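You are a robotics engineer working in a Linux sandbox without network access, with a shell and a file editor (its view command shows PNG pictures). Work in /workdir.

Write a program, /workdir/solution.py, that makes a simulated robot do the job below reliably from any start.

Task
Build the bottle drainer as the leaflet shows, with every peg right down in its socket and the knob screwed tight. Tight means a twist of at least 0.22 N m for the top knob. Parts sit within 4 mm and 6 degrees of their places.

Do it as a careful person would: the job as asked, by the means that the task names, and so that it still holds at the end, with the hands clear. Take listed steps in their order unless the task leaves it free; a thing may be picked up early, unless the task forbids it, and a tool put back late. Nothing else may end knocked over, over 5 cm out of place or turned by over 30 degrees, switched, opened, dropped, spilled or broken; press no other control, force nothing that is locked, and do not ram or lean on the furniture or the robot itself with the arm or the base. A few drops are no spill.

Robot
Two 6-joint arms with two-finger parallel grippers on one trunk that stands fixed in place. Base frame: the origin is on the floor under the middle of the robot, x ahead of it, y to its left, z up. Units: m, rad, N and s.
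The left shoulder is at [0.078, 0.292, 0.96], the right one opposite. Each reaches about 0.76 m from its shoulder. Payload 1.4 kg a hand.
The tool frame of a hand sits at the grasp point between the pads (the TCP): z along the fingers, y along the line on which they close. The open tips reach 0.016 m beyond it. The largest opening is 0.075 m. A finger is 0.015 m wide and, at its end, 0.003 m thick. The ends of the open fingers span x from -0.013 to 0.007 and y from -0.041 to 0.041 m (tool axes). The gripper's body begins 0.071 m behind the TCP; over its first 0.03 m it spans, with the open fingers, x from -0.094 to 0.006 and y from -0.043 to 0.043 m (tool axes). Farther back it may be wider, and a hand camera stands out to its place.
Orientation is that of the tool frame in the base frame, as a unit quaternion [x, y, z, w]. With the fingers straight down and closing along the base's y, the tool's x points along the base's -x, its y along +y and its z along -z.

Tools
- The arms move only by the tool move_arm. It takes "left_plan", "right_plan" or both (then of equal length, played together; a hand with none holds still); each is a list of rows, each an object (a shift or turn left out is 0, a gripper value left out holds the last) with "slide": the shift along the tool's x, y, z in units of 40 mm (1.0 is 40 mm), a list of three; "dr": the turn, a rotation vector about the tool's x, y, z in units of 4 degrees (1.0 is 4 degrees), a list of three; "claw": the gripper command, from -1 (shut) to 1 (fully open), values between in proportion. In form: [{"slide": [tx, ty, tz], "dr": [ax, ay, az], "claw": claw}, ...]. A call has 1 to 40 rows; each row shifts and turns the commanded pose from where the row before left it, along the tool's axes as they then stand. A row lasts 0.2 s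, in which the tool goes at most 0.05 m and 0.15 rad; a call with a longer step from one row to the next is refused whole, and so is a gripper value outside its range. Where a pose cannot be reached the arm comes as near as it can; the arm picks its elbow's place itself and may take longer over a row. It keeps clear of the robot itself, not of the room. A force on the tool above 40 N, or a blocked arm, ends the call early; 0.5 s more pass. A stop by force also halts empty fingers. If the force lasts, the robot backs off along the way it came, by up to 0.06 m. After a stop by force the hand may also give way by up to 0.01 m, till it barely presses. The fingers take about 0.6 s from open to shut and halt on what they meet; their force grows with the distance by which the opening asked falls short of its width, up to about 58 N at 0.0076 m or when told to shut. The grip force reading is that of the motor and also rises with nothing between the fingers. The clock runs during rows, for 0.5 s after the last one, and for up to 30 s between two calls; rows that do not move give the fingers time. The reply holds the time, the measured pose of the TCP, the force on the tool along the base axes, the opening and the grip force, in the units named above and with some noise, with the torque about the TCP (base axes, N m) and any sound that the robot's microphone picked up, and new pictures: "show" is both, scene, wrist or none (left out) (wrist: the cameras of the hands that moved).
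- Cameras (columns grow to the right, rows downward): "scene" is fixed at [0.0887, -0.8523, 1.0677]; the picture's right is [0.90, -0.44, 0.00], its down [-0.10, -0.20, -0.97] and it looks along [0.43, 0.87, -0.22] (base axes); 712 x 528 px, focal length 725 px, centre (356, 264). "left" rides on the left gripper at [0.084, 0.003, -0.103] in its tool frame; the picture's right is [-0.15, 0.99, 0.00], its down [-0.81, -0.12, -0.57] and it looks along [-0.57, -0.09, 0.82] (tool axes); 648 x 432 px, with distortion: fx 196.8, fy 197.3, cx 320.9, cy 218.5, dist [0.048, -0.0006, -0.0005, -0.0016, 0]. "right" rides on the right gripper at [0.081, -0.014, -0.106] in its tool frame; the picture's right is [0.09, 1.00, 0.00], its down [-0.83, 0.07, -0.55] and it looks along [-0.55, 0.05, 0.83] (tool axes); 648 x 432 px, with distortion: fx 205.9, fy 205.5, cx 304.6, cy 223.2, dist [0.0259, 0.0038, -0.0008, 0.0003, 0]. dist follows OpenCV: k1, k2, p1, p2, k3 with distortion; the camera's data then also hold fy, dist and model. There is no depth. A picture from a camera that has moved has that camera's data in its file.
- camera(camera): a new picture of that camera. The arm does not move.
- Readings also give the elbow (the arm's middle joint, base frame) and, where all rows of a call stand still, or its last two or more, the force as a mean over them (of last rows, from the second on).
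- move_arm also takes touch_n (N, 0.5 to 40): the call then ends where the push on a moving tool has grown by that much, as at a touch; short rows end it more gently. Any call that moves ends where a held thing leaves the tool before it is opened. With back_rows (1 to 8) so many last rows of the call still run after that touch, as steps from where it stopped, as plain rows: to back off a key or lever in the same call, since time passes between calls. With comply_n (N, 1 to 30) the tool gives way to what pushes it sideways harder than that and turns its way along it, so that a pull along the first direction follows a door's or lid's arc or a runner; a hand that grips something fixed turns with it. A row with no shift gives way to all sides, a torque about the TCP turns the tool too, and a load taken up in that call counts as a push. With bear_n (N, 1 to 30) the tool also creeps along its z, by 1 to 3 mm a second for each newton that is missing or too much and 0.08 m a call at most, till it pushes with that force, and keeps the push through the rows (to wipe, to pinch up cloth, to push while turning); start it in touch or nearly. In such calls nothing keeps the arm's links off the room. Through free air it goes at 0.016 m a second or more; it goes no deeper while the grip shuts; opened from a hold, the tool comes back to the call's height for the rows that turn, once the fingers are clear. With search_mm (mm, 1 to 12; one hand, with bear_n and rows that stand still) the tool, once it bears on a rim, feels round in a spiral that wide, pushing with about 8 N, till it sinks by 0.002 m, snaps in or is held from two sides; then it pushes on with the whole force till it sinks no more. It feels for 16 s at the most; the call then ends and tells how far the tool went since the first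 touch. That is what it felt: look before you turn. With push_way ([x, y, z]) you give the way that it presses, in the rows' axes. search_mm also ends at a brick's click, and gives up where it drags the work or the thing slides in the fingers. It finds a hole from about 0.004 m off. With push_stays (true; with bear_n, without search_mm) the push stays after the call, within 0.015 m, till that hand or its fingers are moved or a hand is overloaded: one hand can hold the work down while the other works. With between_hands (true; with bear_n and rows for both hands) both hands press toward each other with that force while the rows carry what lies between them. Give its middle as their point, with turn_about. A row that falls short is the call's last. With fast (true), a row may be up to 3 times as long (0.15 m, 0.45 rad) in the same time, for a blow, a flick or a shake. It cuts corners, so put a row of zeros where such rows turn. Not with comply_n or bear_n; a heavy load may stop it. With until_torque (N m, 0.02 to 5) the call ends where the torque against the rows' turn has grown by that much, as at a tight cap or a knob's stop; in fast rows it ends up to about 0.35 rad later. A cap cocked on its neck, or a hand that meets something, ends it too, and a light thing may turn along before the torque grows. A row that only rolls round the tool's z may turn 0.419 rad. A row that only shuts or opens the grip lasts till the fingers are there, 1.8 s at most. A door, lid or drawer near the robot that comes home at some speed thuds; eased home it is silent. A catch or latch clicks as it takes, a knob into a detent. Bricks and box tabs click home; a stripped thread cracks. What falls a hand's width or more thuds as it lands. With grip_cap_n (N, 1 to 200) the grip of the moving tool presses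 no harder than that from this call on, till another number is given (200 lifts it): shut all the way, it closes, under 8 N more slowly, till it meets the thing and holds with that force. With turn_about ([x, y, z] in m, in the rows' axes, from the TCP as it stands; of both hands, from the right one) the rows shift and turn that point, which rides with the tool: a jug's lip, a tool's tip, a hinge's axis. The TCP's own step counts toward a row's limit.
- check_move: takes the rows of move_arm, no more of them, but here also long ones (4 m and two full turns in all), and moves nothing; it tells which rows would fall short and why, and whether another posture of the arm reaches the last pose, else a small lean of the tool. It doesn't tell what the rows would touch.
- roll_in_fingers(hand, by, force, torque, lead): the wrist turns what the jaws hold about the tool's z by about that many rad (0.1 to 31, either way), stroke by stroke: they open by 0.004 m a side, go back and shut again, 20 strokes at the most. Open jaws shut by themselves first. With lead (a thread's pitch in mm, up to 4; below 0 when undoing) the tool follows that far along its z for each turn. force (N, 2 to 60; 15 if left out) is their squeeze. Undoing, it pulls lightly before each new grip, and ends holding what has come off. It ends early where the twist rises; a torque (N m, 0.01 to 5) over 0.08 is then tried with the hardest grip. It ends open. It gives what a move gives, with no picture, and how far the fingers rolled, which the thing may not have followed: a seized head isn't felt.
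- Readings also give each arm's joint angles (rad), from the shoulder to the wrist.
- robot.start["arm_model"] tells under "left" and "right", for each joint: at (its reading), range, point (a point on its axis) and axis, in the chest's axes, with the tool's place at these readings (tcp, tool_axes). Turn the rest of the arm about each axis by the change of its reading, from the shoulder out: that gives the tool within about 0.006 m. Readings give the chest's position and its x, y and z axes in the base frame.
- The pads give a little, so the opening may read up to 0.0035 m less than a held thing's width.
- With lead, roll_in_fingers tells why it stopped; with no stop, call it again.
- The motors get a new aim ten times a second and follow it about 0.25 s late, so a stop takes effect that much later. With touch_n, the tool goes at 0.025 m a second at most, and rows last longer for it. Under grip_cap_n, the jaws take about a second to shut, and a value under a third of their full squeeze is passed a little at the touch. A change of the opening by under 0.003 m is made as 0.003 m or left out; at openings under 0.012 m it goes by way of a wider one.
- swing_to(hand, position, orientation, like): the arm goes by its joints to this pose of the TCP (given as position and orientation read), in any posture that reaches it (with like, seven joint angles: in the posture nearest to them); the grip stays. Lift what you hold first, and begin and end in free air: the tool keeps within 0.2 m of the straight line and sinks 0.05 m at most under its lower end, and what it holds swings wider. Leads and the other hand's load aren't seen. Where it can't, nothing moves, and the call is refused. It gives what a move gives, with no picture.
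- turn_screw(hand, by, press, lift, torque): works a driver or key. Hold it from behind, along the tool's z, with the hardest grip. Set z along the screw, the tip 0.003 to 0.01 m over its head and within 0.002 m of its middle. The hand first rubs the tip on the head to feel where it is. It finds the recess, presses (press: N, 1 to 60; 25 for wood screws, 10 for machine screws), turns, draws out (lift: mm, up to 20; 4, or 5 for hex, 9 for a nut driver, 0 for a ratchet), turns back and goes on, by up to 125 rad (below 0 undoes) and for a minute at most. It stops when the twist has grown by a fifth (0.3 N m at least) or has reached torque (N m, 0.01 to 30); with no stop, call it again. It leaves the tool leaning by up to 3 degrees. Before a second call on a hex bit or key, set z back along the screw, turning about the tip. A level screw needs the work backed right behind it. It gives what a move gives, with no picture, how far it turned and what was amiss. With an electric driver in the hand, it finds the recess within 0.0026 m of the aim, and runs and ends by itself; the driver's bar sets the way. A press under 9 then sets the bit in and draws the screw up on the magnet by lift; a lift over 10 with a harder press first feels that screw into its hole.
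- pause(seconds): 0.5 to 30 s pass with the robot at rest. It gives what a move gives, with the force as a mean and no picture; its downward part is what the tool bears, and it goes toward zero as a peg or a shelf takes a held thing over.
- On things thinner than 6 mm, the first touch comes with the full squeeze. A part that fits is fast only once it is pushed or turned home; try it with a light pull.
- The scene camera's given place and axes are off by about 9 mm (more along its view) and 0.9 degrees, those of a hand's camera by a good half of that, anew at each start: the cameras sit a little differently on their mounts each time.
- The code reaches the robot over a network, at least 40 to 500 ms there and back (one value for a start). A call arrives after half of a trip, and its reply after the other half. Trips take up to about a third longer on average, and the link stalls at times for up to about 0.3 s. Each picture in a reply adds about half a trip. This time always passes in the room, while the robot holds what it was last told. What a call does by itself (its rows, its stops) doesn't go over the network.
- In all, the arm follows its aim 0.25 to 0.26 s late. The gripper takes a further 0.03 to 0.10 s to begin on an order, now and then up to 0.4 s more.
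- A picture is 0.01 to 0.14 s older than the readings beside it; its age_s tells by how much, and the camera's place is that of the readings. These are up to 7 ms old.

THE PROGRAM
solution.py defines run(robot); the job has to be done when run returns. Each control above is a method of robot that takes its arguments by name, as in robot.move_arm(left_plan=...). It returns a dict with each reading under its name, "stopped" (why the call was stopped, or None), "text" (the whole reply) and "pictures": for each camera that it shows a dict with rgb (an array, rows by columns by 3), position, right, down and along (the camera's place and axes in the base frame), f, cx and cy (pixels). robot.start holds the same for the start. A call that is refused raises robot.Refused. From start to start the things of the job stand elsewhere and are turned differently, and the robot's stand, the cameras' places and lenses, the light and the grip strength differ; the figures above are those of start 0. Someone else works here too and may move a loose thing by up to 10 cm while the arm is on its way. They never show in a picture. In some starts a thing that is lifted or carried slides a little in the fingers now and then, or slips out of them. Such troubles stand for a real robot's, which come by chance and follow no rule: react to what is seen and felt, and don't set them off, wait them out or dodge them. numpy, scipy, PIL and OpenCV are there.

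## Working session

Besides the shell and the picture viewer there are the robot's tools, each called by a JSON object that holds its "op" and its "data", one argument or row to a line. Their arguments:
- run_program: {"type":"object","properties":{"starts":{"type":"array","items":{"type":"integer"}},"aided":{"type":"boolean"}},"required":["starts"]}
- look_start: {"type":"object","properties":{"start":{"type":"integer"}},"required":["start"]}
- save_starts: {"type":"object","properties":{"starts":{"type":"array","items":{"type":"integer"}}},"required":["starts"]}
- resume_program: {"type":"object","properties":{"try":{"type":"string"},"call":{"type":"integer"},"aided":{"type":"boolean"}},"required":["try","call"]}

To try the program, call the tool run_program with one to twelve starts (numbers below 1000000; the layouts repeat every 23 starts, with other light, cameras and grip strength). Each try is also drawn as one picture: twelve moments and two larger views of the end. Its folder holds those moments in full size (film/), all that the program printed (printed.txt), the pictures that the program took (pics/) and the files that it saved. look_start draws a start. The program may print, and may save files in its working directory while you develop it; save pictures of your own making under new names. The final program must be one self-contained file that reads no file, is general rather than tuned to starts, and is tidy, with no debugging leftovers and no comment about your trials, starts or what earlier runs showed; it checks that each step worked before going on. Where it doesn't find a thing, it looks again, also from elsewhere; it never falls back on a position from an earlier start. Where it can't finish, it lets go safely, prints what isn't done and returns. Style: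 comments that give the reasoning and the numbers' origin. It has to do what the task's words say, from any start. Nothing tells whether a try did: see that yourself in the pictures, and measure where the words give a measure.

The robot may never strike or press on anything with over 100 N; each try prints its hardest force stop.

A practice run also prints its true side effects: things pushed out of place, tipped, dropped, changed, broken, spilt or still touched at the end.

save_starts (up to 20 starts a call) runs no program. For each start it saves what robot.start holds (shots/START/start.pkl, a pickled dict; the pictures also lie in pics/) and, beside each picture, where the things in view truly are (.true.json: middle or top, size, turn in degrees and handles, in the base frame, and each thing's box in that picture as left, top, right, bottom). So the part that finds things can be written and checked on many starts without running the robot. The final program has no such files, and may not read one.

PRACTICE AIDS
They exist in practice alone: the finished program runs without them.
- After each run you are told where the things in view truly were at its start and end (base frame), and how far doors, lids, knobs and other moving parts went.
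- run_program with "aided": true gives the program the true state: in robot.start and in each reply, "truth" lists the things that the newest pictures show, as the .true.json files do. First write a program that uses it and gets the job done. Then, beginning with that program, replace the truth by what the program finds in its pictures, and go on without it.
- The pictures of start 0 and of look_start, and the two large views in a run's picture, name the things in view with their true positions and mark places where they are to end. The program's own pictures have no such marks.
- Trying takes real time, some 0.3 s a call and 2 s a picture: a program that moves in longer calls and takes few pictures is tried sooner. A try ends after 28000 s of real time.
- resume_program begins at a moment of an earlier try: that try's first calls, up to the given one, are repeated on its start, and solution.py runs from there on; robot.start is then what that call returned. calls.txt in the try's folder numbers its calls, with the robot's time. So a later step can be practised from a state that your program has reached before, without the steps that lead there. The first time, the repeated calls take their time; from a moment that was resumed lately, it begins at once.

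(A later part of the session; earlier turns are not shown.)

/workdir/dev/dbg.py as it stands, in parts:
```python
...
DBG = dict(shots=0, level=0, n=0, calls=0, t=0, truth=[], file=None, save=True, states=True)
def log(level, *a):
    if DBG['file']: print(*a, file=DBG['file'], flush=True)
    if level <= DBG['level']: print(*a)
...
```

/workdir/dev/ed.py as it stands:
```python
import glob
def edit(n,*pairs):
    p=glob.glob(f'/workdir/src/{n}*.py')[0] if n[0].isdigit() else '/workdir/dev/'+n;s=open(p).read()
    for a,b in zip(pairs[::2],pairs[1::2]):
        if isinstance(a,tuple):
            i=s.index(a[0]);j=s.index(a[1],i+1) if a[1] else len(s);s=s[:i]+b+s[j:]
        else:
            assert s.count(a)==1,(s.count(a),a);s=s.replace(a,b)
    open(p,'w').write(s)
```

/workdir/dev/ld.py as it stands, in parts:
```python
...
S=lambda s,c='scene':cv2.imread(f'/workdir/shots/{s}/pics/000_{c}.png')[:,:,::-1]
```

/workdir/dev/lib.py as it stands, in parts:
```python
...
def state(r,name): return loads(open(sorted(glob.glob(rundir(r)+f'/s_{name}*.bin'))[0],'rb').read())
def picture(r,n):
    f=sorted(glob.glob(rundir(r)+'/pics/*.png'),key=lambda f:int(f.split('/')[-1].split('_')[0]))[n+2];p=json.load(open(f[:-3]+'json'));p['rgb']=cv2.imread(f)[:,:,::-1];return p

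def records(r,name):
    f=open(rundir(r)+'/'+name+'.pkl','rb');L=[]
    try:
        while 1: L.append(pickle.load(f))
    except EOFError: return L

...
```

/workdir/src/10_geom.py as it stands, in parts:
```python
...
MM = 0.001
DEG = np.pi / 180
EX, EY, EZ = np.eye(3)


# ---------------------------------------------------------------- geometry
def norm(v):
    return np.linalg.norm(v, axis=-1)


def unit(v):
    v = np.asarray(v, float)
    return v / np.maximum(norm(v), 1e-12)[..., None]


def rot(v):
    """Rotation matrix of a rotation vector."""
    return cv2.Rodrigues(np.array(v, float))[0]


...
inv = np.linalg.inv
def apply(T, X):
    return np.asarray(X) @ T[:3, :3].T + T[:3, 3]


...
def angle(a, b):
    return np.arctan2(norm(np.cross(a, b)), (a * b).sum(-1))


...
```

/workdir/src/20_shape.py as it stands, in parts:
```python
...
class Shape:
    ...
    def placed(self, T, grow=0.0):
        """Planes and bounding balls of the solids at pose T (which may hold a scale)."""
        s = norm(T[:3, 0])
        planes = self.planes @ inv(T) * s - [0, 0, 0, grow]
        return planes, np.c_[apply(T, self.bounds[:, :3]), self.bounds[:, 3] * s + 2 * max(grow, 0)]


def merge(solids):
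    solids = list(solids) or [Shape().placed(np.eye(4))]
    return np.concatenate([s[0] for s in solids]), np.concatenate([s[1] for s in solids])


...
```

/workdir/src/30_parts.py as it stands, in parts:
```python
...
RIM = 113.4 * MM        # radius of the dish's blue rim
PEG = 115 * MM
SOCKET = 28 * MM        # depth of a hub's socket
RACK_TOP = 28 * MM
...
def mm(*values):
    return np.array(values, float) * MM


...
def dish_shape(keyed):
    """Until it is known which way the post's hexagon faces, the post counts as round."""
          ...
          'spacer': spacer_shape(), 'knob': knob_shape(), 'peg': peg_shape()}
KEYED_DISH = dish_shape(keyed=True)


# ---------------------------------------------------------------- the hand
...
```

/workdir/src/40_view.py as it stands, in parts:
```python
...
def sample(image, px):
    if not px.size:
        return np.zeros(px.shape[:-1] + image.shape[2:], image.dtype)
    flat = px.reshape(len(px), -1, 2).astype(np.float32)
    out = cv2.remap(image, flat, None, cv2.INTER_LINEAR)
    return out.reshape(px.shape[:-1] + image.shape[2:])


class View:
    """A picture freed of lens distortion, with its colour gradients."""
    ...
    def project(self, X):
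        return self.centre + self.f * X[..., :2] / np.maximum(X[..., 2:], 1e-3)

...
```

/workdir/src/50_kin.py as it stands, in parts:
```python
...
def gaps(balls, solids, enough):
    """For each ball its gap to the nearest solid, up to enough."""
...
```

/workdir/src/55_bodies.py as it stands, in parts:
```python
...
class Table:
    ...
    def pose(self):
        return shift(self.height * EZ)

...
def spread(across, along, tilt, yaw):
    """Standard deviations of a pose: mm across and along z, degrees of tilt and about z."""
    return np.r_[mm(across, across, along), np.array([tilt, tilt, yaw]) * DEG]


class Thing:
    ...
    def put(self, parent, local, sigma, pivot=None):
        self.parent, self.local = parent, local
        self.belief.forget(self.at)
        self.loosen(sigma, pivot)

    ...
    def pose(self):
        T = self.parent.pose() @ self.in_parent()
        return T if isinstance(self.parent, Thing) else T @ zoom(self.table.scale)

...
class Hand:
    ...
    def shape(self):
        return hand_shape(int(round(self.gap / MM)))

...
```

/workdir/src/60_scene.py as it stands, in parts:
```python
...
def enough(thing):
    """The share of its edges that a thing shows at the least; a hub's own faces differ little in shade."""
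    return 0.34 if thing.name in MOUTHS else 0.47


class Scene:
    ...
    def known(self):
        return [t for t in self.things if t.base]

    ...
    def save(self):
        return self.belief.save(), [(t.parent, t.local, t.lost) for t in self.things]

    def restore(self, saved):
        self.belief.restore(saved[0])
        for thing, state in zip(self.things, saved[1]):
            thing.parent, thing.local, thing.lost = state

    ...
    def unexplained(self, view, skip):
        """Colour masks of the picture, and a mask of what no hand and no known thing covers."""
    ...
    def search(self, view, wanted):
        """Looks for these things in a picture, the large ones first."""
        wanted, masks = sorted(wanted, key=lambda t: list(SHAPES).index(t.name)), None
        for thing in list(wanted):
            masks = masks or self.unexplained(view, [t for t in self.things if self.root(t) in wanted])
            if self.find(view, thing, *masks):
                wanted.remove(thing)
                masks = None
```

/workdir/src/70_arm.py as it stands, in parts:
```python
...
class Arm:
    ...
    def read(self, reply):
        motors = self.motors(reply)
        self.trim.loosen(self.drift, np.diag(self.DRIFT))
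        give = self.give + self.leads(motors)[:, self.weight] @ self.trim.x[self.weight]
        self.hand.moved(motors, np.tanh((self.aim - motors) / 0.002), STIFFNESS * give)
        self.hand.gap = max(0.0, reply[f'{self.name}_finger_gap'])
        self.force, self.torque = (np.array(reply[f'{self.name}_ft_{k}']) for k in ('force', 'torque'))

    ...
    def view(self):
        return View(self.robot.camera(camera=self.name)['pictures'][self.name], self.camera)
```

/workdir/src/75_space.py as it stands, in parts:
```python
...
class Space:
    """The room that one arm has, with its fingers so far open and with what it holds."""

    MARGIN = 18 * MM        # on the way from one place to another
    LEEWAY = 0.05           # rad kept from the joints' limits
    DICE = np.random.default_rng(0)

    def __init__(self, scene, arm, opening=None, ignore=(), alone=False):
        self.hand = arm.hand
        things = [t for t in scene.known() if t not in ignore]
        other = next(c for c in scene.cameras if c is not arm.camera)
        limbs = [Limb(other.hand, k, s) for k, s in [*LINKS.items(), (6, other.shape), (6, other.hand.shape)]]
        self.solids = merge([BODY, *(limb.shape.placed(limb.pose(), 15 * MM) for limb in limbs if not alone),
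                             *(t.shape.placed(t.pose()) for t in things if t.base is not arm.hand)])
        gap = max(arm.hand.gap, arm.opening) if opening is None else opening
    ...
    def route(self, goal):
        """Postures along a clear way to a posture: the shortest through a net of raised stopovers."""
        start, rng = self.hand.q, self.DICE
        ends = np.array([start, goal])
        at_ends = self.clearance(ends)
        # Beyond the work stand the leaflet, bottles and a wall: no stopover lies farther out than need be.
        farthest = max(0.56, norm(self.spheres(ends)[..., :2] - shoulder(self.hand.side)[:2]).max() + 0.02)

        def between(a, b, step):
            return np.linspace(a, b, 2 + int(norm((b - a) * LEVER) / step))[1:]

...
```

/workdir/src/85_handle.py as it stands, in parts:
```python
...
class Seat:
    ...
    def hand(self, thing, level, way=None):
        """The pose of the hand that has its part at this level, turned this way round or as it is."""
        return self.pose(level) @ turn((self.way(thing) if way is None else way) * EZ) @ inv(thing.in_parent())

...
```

```bash
cd /workdir/dev; cat > e3.py <<'EOF'
from ed import edit
edit('10','''EX, EY, EZ = np.eye(3)
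''','''EX, EY, EZ = np.eye(3)
DICE = np.random.default_rng(0)
''')
edit('75','''    DICE = np.random.default_rng(0)
''','','start, rng = self.hand.q, self.DICE','start = self.hand.q')
s=open('/workdir/src/75_space.py').read().replace('rng.','DICE.');open('/workdir/src/75_space.py','w').write(s)
edit('30','''KEYED_DISH = dish_shape(keyed=True)
''','''KEYED_DISH = dish_shape(keyed=True)
RODS = {'peg': mm(6.5, 115), 'spacer': mm(16, 55)}      # radius and length of the parts that topple easily
''','''PEG = 115 * MM
''','')
edit('60','''                wanted.remove(thing)
                masks = None
''','''                wanted.remove(thing)
                masks = None

    def ridges(self, view):
        """A function that tells, for rows of points along rods, how far this view speaks for or against each.

        A wooden rod is a pale ridge whose colour differs in the same way from that on both its sides.
        """
        masks, free = self.unexplained(view, [self.dish, *self.racks])
        colour, to_camera = np.log(view.smooth + 10), inv(view.camera.pose())
        layers = np.dstack([masks['peg'] | masks['dish'], free]).astype(np.float32)

        def rate(points, radius):
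            X = apply(to_camera, points)
            beside = (radius + 5 * MM) * unit(np.cross(X[:, :1], X[:, -1:]))
            px = view.project(X)
            a, b = (sample(colour, px) - sample(colour, view.project(X + way * beside)) for way in (-1, 1))
            pale, shown = np.moveaxis(sample(layers, px), 2, 0)
            return shown * (pale * np.maximum((a * b).sum(2), 0) / (norm(a) * norm(b) + 0.015) - 0.4)
        return rate

    def find_fallen(self, view, thing, ratings, around):
        """Finds a rod that may lie or lean in any way: draws poses, and draws again around the best of them."""
        radius, length = RODS[thing.name] * self.table.scale
        stations = np.r_[-0.6, 0.6, np.linspace(-0.45, 0.45, 7)][:, None] * length
        weights = np.r_[-1, -1, np.ones(7)] / 5        # so that one clear view of it gives 1
        solids, n = merge(t.shape.placed(t.pose()) for t in self.known()), 10000
        best, floor = np.zeros((0, 2, 3)), self.table.height
        for _ in range(12):
            far, high, steep = DICE.uniform(size=(3, n, 1))
            middle = np.c_[around[:2] + 0.13 * far * DICE.normal(size=(n, 2)), floor + radius + 0.2 * high ** 6]
            fresh = np.stack([middle, DICE.normal(size=(n, 3)) * np.c_[np.ones((n, 2)), 5 * steep ** 5]], axis=1)
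            near = np.repeat(best, 60, axis=0)
            near += DICE.normal(size=near.shape) * DICE.uniform(size=(len(near), 1, 1)) ** 2 * [[0.02], [0.25]]
            rods = np.vstack([best, near, fresh])
            rods[:, 1] = unit(rods[:, 1])
            points = rods[:, :1] + stations * rods[:, 1:]
            score = sum(rate(points, radius) for rate in ratings) @ weights
            top = np.argsort(-score)[:3000]
            inner = points[top, 2:]
            room = np.minimum(gaps(np.pad(inner, ((0, 0), (0, 0), (0, 1))), solids, 0.02), inner[..., 2] - floor)
            top = top[room.min(1) > radius - 3 * MM][:150]
            best = rods[top]
        log(1, '   fallen', len(ratings), score[top[0]].round(2), best[0, 0], best[0, 1])
        if score[top[0]] < 1.1:
            return
        before, (middle, axis) = self.save(), best[0]
        axis = axis * np.sign(axis[2])
        R = rot(np.arctan2(axis[1], axis[0]) * EZ) @ rot(angle(EZ, axis) * EY)
        thing.put(self.table, pose(R, middle - axis * length / 2 - floor * EZ), spread(3, 3, 4, 4), middle - floor * EZ)
        fit = self.fit(view, [thing], 6)
        log(1, '   fallen fit', round(fit.score, 2), round(fit.seen.sum()), thing.middle, thing.pose()[:3, 2])
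        if fit.score < enough(thing) or fit.seen.sum() < 12:
            self.restore(before)
''')
EOF
grep -n "PEG\b" ../src/*.py; python e3.py; cat > t35.py <<'EOF'
exec(open('lib.py').read())
DBG['level']=1
r=sys.argv[1];T=[x['truth'] for n,x in records(r,'calls') if x.get('truth')][-1]
print([(t['centre'],t.get('tilt')) for t in T if t.get('tilt',0)>40])
for grp in sys.argv[2:]:
    R=[];print('--',grp);grp,xy=grp.split(':');xy=np.array(eval(xy))
    for n in map(int,grp.split(',')):
        c=state(r,'v%d_'%n);S=c.scene;arm=[a for a in c.arms if a.name==records(r,'views')[n-1]['arm']][0]
        v=View(picture(r,n),arm.camera);R.append(S.ridges(v));t=[p for p in S.pegs if not p.parent][0]
        t0=time.time()
        if len(R)>1: S.find_fallen(v,t,R,xy);print(round(time.time()-t0))
EOF
OMP_NUM_THREADS=1 python t35.py 028_24 33,34,35,36:.48,-.167 27,28,29,30,31:.587,.132
```

```text
../src/30_parts.py:10:PEG = 115 * MM
[([0.587, 0.135, 0.744], 70), ([0.487, -0.273, 0.725], 90)]
-- 33,34,35,36:.48,-.167Traceback (most recent call last):
  File "/workdir/dev/t35.py", line 9, in <module>
    v=View(picture(r,n),arm.camera);R.append(S.ridges(v));t=[p for p in S.pegs if not p.parent][0]
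           ~~~~~~~^^^^^
  File "<string>", line 32, in picture
IndexError: list index out of range
```

```bash
cd /workdir; wc -l src/*.py; ls dev | head -100; cat dev/o0.txt dev/o1.txt | cut -c1-220
```

```text
   106 src/10_geom.py
   138 src/20_shape.py
   150 src/30_parts.py
   218 src/40_view.py
   145 src/50_kin.py
   242 src/55_bodies.py
   311 src/60_scene.py
   167 src/70_arm.py
   116 src/75_space.py
   128 src/80_job.py
   331 src/85_handle.py
   165 src/88_turn.py
   209 src/90_main.py
  2426 total
P.pkl
a.jpg
a.txt
a1.jpg
a2.jpg
b.txt
base0.py
build.py
c1.py
cam_014_1.pkl
cam_014_3.pkl
cam_014_4.pkl
cam_014_5.pkl
cam_014_6.pkl
cam_014_7.pkl
col.pkl
dbg.py
e.py
e1.py
e2.py
e3.py
ed.py
g1.py
g2.py
g3.py
g4.py
g5.py
k1.py
k2.py
k3.py
k4.py
k5.py
k6.py
k7.py
k8.py
k9.py
kin.py
kinfit.py
lay.py
ld.py
leaf.png
lib.py
m.py
m0.jpg
m1.jpg
m2.jpg
m3.jpg
models0.py
mv.py
o0.txt
o1.txt
plan0.py
poses.pkl
poses2.pkl
poses3.pkl
r1.py
shp.py
src_bak1
src_bak2
src_bak3
src_bak4
src_bak5
src_bak6
sum.py
t1.py
t10.py
t11.py
t12.py
t13.py
t14.py
t15.py
t16.py
t17.py
t18.py
t19.py
t2.py
t20.py
t21.py
t22.py
t23.py
t24.py
t3.py
t30.py
t31.py
t32.py
t33.py
t34.py
t35.py
t4.py
t5.py
t6.py
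t7.py
t8.py
t9.py
v.sh
x1.py
x10.py
x2.py
x3.py
x4.py
024_0 121s 2286:gre1 2302:spa1 2300:spa2 2302:spa1
024_10 115s 2241:peg1 2230:spa1 2232:peg1 2250:peg1
024_21 132s 2010:red2 2009:red2 2011:red2 2011:red2
024_7 109s 2097:red1 2105:gre2 2109:gre2 2105:gre2
025_10 104s 2248:spa1 2246:spa2 2252:spa1 2248:spa1
025_12 114s 2686:peg2 2737:gre1 2734:gre1 2734:gre1
025_14 98s 2024:peg1 2115:spa1 2119:spa1 2101:gre1
025_3 99s 2734:red1 2757:red1 2764:red1 2750:red2
025_5 125s 2485:peg1 2505:peg1 2523:gre1 2483:peg1
026_10 122s 2262:peg1 2228:spa2 2261:peg1 2234:peg1
026_30 126s 2259:gre1417 2256:gre1419 2275:gre1418 2275:gre1418
026_38 140s 2150:peg1 2236:gre1 2155:gre2 2235:gre1
026_40 121s 2775:red1 2777:red1 2778:red1 2782:red1
026_42 130s 2161:peg1 2153:peg1 2155:peg1 2151:peg1
026_45 132s 1957:spa1 1957:peg1 1939:gre1 1948:peg1
027_47 162s 2496:kno1416K 2530:kno1416K 2513:kno1416K 2529:kno1416K
027_49 139s 2138:red1 2141:red1 2122:red1 2111:peg1
027_51 113s 2491:peg1 2422:peg1 2530:peg1 2491:peg1
024_1 127s 2257:red1 2264:spa1 2255:red1 2263:red1
024_16 131s 1938:gre1 1961:gre1 1972:gre1 1958:peg1
024_6 110s 2333:gre1 2329:red1 2331:gre1 2333:gre1
024_8 115s 2602:gre1 2613:peg1 2619:peg1 2618:peg1
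025_11 110s 2775:peg1 2828:gre1 2826:gre1 2825:gre1
025_13 94s 2618:peg1 2592:gre2 2614:peg1 2608:peg1
025_2 110s 2666:peg1 2689:peg1 2690:peg1 2693:peg1
025_4 99s 1910:dis1 1973:peg1 1990:peg1 1987:peg1
025_9 127s 2286:gre1 2297:gre1 2302:gre1 2243:gre1
026_24 160s 2247:red1 2250:gre2 2249:gre2 2246:gre2
026_31 126s 2459:peg1 1947:peg45 2454:peg1 2450:peg1
026_39 139s 2249:peg1 2256:gre1 2258:red1 2277:red1
026_41 127s 2123:red1 2110:dis1 2126:dis1 2122:dis1
026_43 147s 1999:peg1 1998:peg1 1999:peg1 2001:peg1
027_46 141s 1929:peg45 2350:gre2 2336:gre3 2371:gre2
027_48 120s 2323:peg47 2793:peg1 2801:peg1 2767:peg1
027_50 168s 1700:red2 1706:red1 1708:red1 1704:spa1
```

```bash
cd /workdir; cat src/10_geom.py src/20_shape.py src/30_parts.py
```

```text
import collections
import contextlib
import functools
import itertools

import cv2
import numpy as np
from scipy.linalg import block_diag
from scipy.sparse.csgraph import dijkstra
from scipy.spatial import ConvexHull
from scipy.spatial.transform import Rotation

MM = 0.001
DEG = np.pi / 180
EX, EY, EZ = np.eye(3)
DICE = np.random.default_rng(0)


# ---------------------------------------------------------------- geometry

def norm(v):
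    return np.linalg.norm(v, axis=-1)


def unit(v):
    v = np.asarray(v, float)
    return v / np.maximum(norm(v), 1e-12)[..., None]


def rot(v):
    """Rotation matrix of a rotation vector."""
    return cv2.Rodrigues(np.array(v, float))[0]


def rotvec(R):
    """Rotation vector of a rotation matrix (OpenCV's own rounds tiny turns to zero)."""
    v = np.array([R[2, 1] - R[1, 2], R[0, 2] - R[2, 0], R[1, 0] - R[0, 1]]) / 2
    sine, cosine = norm(v), (np.trace(R[:3, :3]) - 1) / 2
    if cosine < -0.99:
        return cv2.Rodrigues(np.array(R[:3, :3]))[0].ravel()
    return v if sine < 1e-9 else v * np.arctan2(sine, cosine) / sine


def swing(a, b):
    """The smallest rotation that takes direction a to direction b."""
    return rot(unit(np.cross(a, b)) * angle(a, b))


def pose(R=np.eye(3), p=(0, 0, 0)):
    T = np.eye(4)
    T[:3, :3], T[:3, 3] = R, p
    return T


def shift(p):
    return pose(p=p)


def turn(v):
    return pose(rot(v))


def nudge(v):
    """Pose from a shift and a rotation vector."""
    return pose(rot(v[3:6]), v[:3])


def zoom(s):
    return np.diag([s, s, s, 1.0])


inv = np.linalg.inv


def apply(T, X):
    return np.asarray(X) @ T[:3, :3].T + T[:3, 3]


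def skew(v):
    return np.array([[0, -v[2], v[1]], [v[2], 0, -v[0]], [-v[1], v[0], 0]])


def adjoint(T):
    """Takes a twist (shift, then turn) in the axes of T to one about the base's origin."""
    A = np.zeros((6, 6))
    A[:3, :3] = A[3:, 3:] = T[:3, :3]
    A[:3, 3:] = skew(T[:3, 3]) @ T[:3, :3]
    return A


def rigid(T):
    """The pose without its scale."""
    return T @ zoom(1 / norm(T[:3, 0]))


def angle(a, b):
    return np.arctan2(norm(np.cross(a, b)), (a * b).sum(-1))


def heading(T):
    """How far a pose is turned about z."""
    return np.arctan2(T[1, 0], T[0, 0])


def wrap(value, period):
    return (value + period / 2) % period - period / 2


# ---------------------------------------------------------------- shapes

SMOOTH = 1  # tag for a rounded edge, which shows only as part of the outline
DARK = 2    # the same on a black body: dark against light


def beads(a, b, r, least=0.0):
    """A row of overlapping balls from a to b."""
    n = 1 + int(np.ceil(norm(b - a) / max(1.3 * r, least)))
    return np.c_[np.linspace(a, b, n), np.full(n, r)]


class Shape:
    """A rigid body: convex solids (they hide and collide) and points along the edges it shows."""

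    PLANES = 14     # a twelve-sided prism with its two ends

    def __init__(self, spacing=2.5 * MM):
        self.spacing = spacing
        self.planes = np.zeros((0, self.PLANES, 4))
        self.bounds = np.zeros((0, 4))      # a ball round each solid
        self.creases = np.zeros((0, 13))    # point, tangent, two face normals, tag
        self.flanks = np.zeros((0, 10))     # centre, axis, radius, slope, side, tag
        self.balls = np.zeros((0, 4))       # what stands for the body while it is moved about

    def solid(self, corners):
        corners = np.asarray(corners, float)
        faces = ConvexHull(corners).equations
        faces = faces[[i for i, f in enumerate(faces) if not np.any(norm(faces[:i] - f) < 1e-6)]]
        self.planes = np.concatenate([self.planes, np.resize(faces, (1, self.PLANES, 4))])
        middle = corners.mean(0)
        self.bounds = np.vstack([self.bounds, [*middle, norm(corners - middle).max()]])

    def rod(self, r, z0, z1, T=np.eye(4), sides=12, r1=None):
        ring = self.ring(sides)
        self.solid(apply(T, np.vstack([r * ring + z0 * EZ, (r1 or r) * ring + z1 * EZ])))

    def box(self, low, high, T=np.eye(4)):
        self.solid(apply(T, list(itertools.product(*zip(low, high)))))

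    def beads(self, a, b, r, least=0.0):
        self.balls = np.vstack([self.balls, beads(a, b, r, least)])

    @staticmethod
    def ring(n, phase=0.0):
        a = 2 * np.pi * (np.arange(n) + phase) / n
        return np.c_[np.cos(a), np.sin(a), np.zeros(n)]

    def steps(self, length):
        n = max(1, int(round(length / self.spacing)))
        return (np.arange(n)[:, None] + 0.5) / n

    def add(self, T, X, t, n1, n2, tag):
        vectors = [np.broadcast_to(v, X.shape) @ T[:3, :3].T for v in (t, n1, n2)]
        rows = np.hstack([apply(T, X), *vectors, np.full((len(X), 1), tag)])
        self.creases = np.vstack([self.creases, rows])

    def line(self, a, b, n1, n2, T=np.eye(4), tag=0):
        a, b = np.asarray(a, float), np.asarray(b, float)
        self.add(T, a + self.steps(norm(b - a)) * (b - a), unit(b - a), n1, n2, tag)

    def lathe(self, profile, T=np.eye(4), sides=0, tag=0):
        """Edges of a turned (or many-sided) body; the (r, z) profile has the body on its left."""
        profile = np.asarray(profile, float)
        along = np.diff(profile, axis=0)
        normals = unit(np.c_[along[:, 1], -along[:, 0]])
        corner, face = self.ring(sides or 1), self.ring(sides or 1, 0.5)

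        def lift(rz, radial):
            return rz[0] * radial + rz[1] * EZ

        for p, n1, n2 in zip(profile[1:], normals, normals[1:]):
            for k in range(sides):
                self.line(lift(p, corner[k - 1]), lift(p, corner[k]),
                          lift(n1, face[k - 1]), lift(n2, face[k - 1]), T, tag)
            if not sides:
                u = self.ring(min(150, max(12, len(self.steps(2 * np.pi * p[0])))))
                self.add(T, lift(p, u), np.cross(EZ, u), lift(n1, u), lift(n2, u), tag)
        for a, b, n in zip(profile, profile[1:], normals):
            if n[0] < 0.3:
                continue
            for k in range(sides):
                self.line(lift(a, corner[k]), lift(b, corner[k]),
                          lift(n, face[k - 1]), lift(n, face[k]), T, tag)
            if not sides:
                rows = [[*apply(T, z * EZ), *T[:3, 2], r, n[1] / n[0], side, tag]
                        for side in (-1, 1) for r, z in a + self.steps(norm(b - a)) * (b - a)]
                self.flanks = np.vstack([self.flanks, rows])

    def torus(self, radius, z, r):
        u = self.ring(120)
        for side in (-1, 1):
            rows = np.c_[radius * u + z * EZ, np.cross(EZ, u), np.tile([r, 0, side, 0], (len(u), 1))]
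            self.flanks = np.vstack([self.flanks, rows])

    def edges(self, eye):
        """Points, tangents, outward directions, tags, and which of them face an eye at this place."""
        X, t, n1, n2 = (self.creases[:, i:i + 3] for i in (0, 3, 6, 9))
        to_eye = unit(eye - X)
        back, front = np.sort([(n1 * to_eye).sum(1), (n2 * to_eye).sum(1)], axis=0)
        facing = (front > 0.08) & ((self.creases[:, 12] == 0) | (back < 0.08))
        c, axis = self.flanks[:, :3], self.flanks[:, 3:6]
        r, slope, side = (self.flanks[:, i:i + 1] for i in (6, 7, 8))
        height = ((eye - c) * axis).sum(1, keepdims=True)
        radial = eye - c - height * axis
        cosine = (r - slope * height) / np.maximum(norm(radial), 1e-9)[:, None]
        sine = np.sqrt(np.maximum(1 - cosine ** 2, 0))
        u = unit(cosine * radial + side * sine * np.cross(axis, radial))
        return (np.vstack([X, c + r * u]), np.vstack([t, unit(axis - slope * u)]),
                np.vstack([n1 + n2, u]), np.r_[self.creases[:, 12], self.flanks[:, 9]],
                np.r_[facing, np.abs(cosine[:, 0]) < 0.97])

    def placed(self, T, grow=0.0):
        """Planes and bounding balls of the solids at pose T (which may hold a scale)."""
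        s = norm(T[:3, 0])
        planes = self.planes @ inv(T) * s - [0, 0, 0, grow]
        return planes, np.c_[apply(T, self.bounds[:, :3]), self.bounds[:, 3] * s + 2 * max(grow, 0)]


def merge(solids):
    solids = list(solids) or [Shape().placed(np.eye(4))]
    return np.concatenate([s[0] for s in solids]), np.concatenate([s[1] for s in solids])


def hidden(X, solids):
    """Which points have a solid between them and the origin."""
    planes, bounds = solids
    near = np.clip(X @ bounds[:, :3].T / (X * X).sum(1)[:, None], 0, 1)
    i, k = np.nonzero(norm(near[..., None] * X[:, None] - bounds[:, :3]) < bounds[:, 3])
    rate = np.einsum('npj,nj->np', planes[k, :, :3], X[i]) + 1e-12
    cross = -planes[k, :, 3] / rate
    enter = np.where(rate < 0, cross, 0).max(1, initial=0)
    leave = np.where(rate > 0, cross, 1).min(1, initial=1)
    out = np.zeros(len(X), bool)
    out[i[enter < leave]] = True
    return out
# ---------------------------------------------------------------- the drainer's parts
# Sizes are those of a set at scale 1, measured in close-up pictures; all parts of a set share one
# scale, which the cameras find. Each part's origin is the middle of its foot, with z up.

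STACK = 55 * MM         # height of a hub, and of the spacer
BOSS = 30 * MM          # top of the dish's boss, on which the stack rests
POST = 203 * MM         # tip of the post's threaded stud
HEX_TOP = 184 * MM      # where the post's taper ends and its full hexagon begins
RIM = 113.4 * MM        # radius of the dish's blue rim
SOCKET = 28 * MM        # depth of a hub's socket
RACK_TOP = 28 * MM
HEX = turn(30 * DEG * EZ)       # the hexagons have their flats on the x axis


def mm(*values):
    return np.array(values, float) * MM


def mouth(azimuth):
    """Pose of a socket's mouth on its hub; the sockets lean outward by 35 degrees."""
    return turn(azimuth * EZ) @ pose(rot(35 * DEG * EY), mm(41.45, 0, 33.4))


# The green sockets stand on the hexagon's flats, the red ones on its corners.
MOUTHS = {name: [mouth((first + 60 * k) * DEG) for k in range(6)]
          for name, first in (('green hub', 0), ('red hub', 30))}
RACK_HOLES = [shift(mm(x, y, 5)) for x in (-25, 25) for y in (-45, 0, 45)]


def dish_shape(keyed):
    """Until it is known which way the post's hexagon faces, the post counts as round."""
    s = Shape()
    s.lathe(mm((0, 0), (98.1, 0), (98.1, 2)))
    s.torus(RIM, 30.9 * MM, 2.76 * MM)
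    s.lathe(mm((21.4, 14.8), (21.4, 15.8), (19.8, 30), (0, 30)))
    r = 9.22 if keyed else 8.8
    s.lathe(mm((r, 32), (r, 184), (4.4, 193.6)), HEX, sides=6 if keyed else 0)
    s.lathe(mm((3.65, 194.6), (3.65, 202.7), (0, 202.7)))
    s.rod(*mm(97, 0, 14), r1=104 * MM)
    s.rod(*mm(20, 0, 30))
    s.rod(*mm(r, 0, 184), HEX, sides=6 if keyed else 12)
    s.rod(*mm(3.65, 184, 202.7))
    ring = s.ring(14)
    for a, b in zip(ring, np.roll(ring, 1, 0)):
        s.solid([r * u + z * EZ for u in (a, b) for r, z in mm((100, 14), (104, 14), (114, 28), (117, 28))])
    return s


def hub_shape(mouths):
    s = Shape()
    s.lathe(mm((32.7, 0), (32.7, 0.4), (0, 0.4)))
    s.lathe(mm((16.15, 2), (16.15, 54.9), (9.55, 54.9), (9.55, 0)), HEX, sides=6)
    s.rod(*mm(32.7, 0, 1))
    s.rod(*mm(16.15, 0, 54.9), HEX, sides=6)
    s.beads(mm(0, 0, 10), mm(0, 0, 45), 17 * MM)
    for T in mouths:
        s.lathe(mm((10.17, -36), (10.17, 0), (7.9, 0), (6.8, -2)), T)
        s.rod(*mm(10.17, -38, 0), T)
        s.beads(*apply(T, mm((0, 0, -32), (0, 0, -5))), 12 * MM)
    return s


def spacer_shape():
    s = Shape()
    s.lathe(mm((9.5, 0), (16, 0), (16, 54.8), (9.5, 54.8), (9.5, 0)))
    s.rod(*mm(16, 0, 54.8))
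    s.beads(mm(0, 0, 10), mm(0, 0, 45), 18 * MM)
    return s


def knob_shape():
    s = Shape(1.5 * MM)
    s.lathe(mm((0, 0), (12.6, 0), (12.6, 14)), tag=DARK)
    s.lathe(mm((12.6, 14), (17, 15.4), (17, 29.4), (12, 32.5)), tag=DARK)
    s.rod(*mm(12.6, 0, 15))
    s.rod(*mm(17, 15.4, 29.4))
    s.beads(mm(0, 0, 12), mm(0, 0, 22), 18 * MM)
    return s


def peg_shape():
    s = Shape(2 * MM)
    s.lathe(mm((0, 0), (5.15, 0), (6.5, 2.25), (6.5, 112.75), (5.15, 115), (0, 115)), tag=SMOOTH)
    s.rod(*mm(6.5, 1, 114))
    s.beads(mm(0, 0, 4), mm(0, 0, 111), 7.5 * MM)
    return s


def rack_shape():
    s = Shape(4 * MM)
    corners = mm((45, 65, 0), (-45, 65, 0), (-45, -65, 0), (45, -65, 0))
    faces, up = (EY, -EX, -EY, EX), RACK_TOP * EZ
    for k, (a, b) in enumerate(zip(corners, np.roll(corners, -1, 0))):
        s.line(a, b, faces[k], -EZ)
        s.line(a + up, b + up, faces[k], EZ)
        s.line(a, a + up, faces[k], faces[k - 1])
    s.box(corners[2], corners[0] + up)
    return s


SHAPES = {'dish': dish_shape(keyed=False), 'rack': rack_shape(),
          **{name: hub_shape(mouths) for name, mouths in MOUTHS.items()},
          'spacer': spacer_shape(), 'knob': knob_shape(), 'peg': peg_shape()}
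KEYED_DISH = dish_shape(keyed=True)
RODS = {'peg': mm(6.5, 115), 'spacer': mm(16, 55)}      # radius and length of the parts that topple easily


# ---------------------------------------------------------------- the hand
# In the tool's axes, from the gripper's description and its outline in the hand cameras.

OPEN = 0.075


def finger_outline(gap):
    """The edges of both fingers that stand out against the room."""
    s = Shape(1.5 * MM)
    for side in (-1, 1):
        def at(x, thickness, z):
            return mm(x, side * thickness, z) + side * gap / 2 * EY
        s.line(at(6.43, 2.29, 14.95), at(6.43, 7.16, -12.25), EX, side * EY, tag=DARK)
        s.line(at(6.43, 7.16, -12.25), at(6.43, 19.54, -42), EX, side * EY, tag=DARK)
        s.line(at(6.43, 0.5, 14.95), at(6.43, 1.8, 14.95), EX, EZ, tag=DARK)
        s.line(at(4.43, 0, 14.95), at(-7.02, 0, 14.95), -side * EY, 0.1 * EZ, tag=DARK)
        s.line(at(-7.02, 0, 14.95), at(-36.45, 0, -27), -side * EY, -0.1 * EX, tag=DARK)
    return s


@functools.lru_cache(None)
def hand_shape(gap_mm):
    """The hand's solids, which block its camera's view, and beads that fill it."""
    s, half = Shape(), gap_mm / 2
    z, thickness, back = (15, -12, -27, -42, -52, -64), (2.3, 7.2, 13.4, 19.5, 23, 23), (-7, -26, -36.5, -58, -94, -94)
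    for side in (-1, 1):
        for k in range(4):
            s.solid([mm(x, side * (half + u), z[i]) for i in (k, k + 1)
                     for x in (6.4, back[i]) for u in (0, thickness[i])])
        for level in (13, 8, 2, -5, -13, -23, -34, -46, -58):
            r = max(2, np.interp(-level, np.negative(z), thickness) / 2 + 0.5)
            rear = np.interp(-level, np.negative(z), back)
            y = side * (half + r - 0.7)
            s.beads(mm(6.4 - 0.7 * r, y, level), mm(rear + 0.7 * r, y, level), r * MM, 6 * MM)
    width = max(48, half + 24)
    s.box(mm(-94, -width, -80), mm(6.4, width, -52))
    s.box(mm(-80, -36, -200), mm(-8, 36, -80))
    for x in (-10, -33, -56, -79):
        s.beads(mm(x, -36, -76), mm(x, 36, -76), 19 * MM)
    s.beads(mm(-44, 0, -105), mm(-44, 0, -166), 35 * MM)
    return s
```

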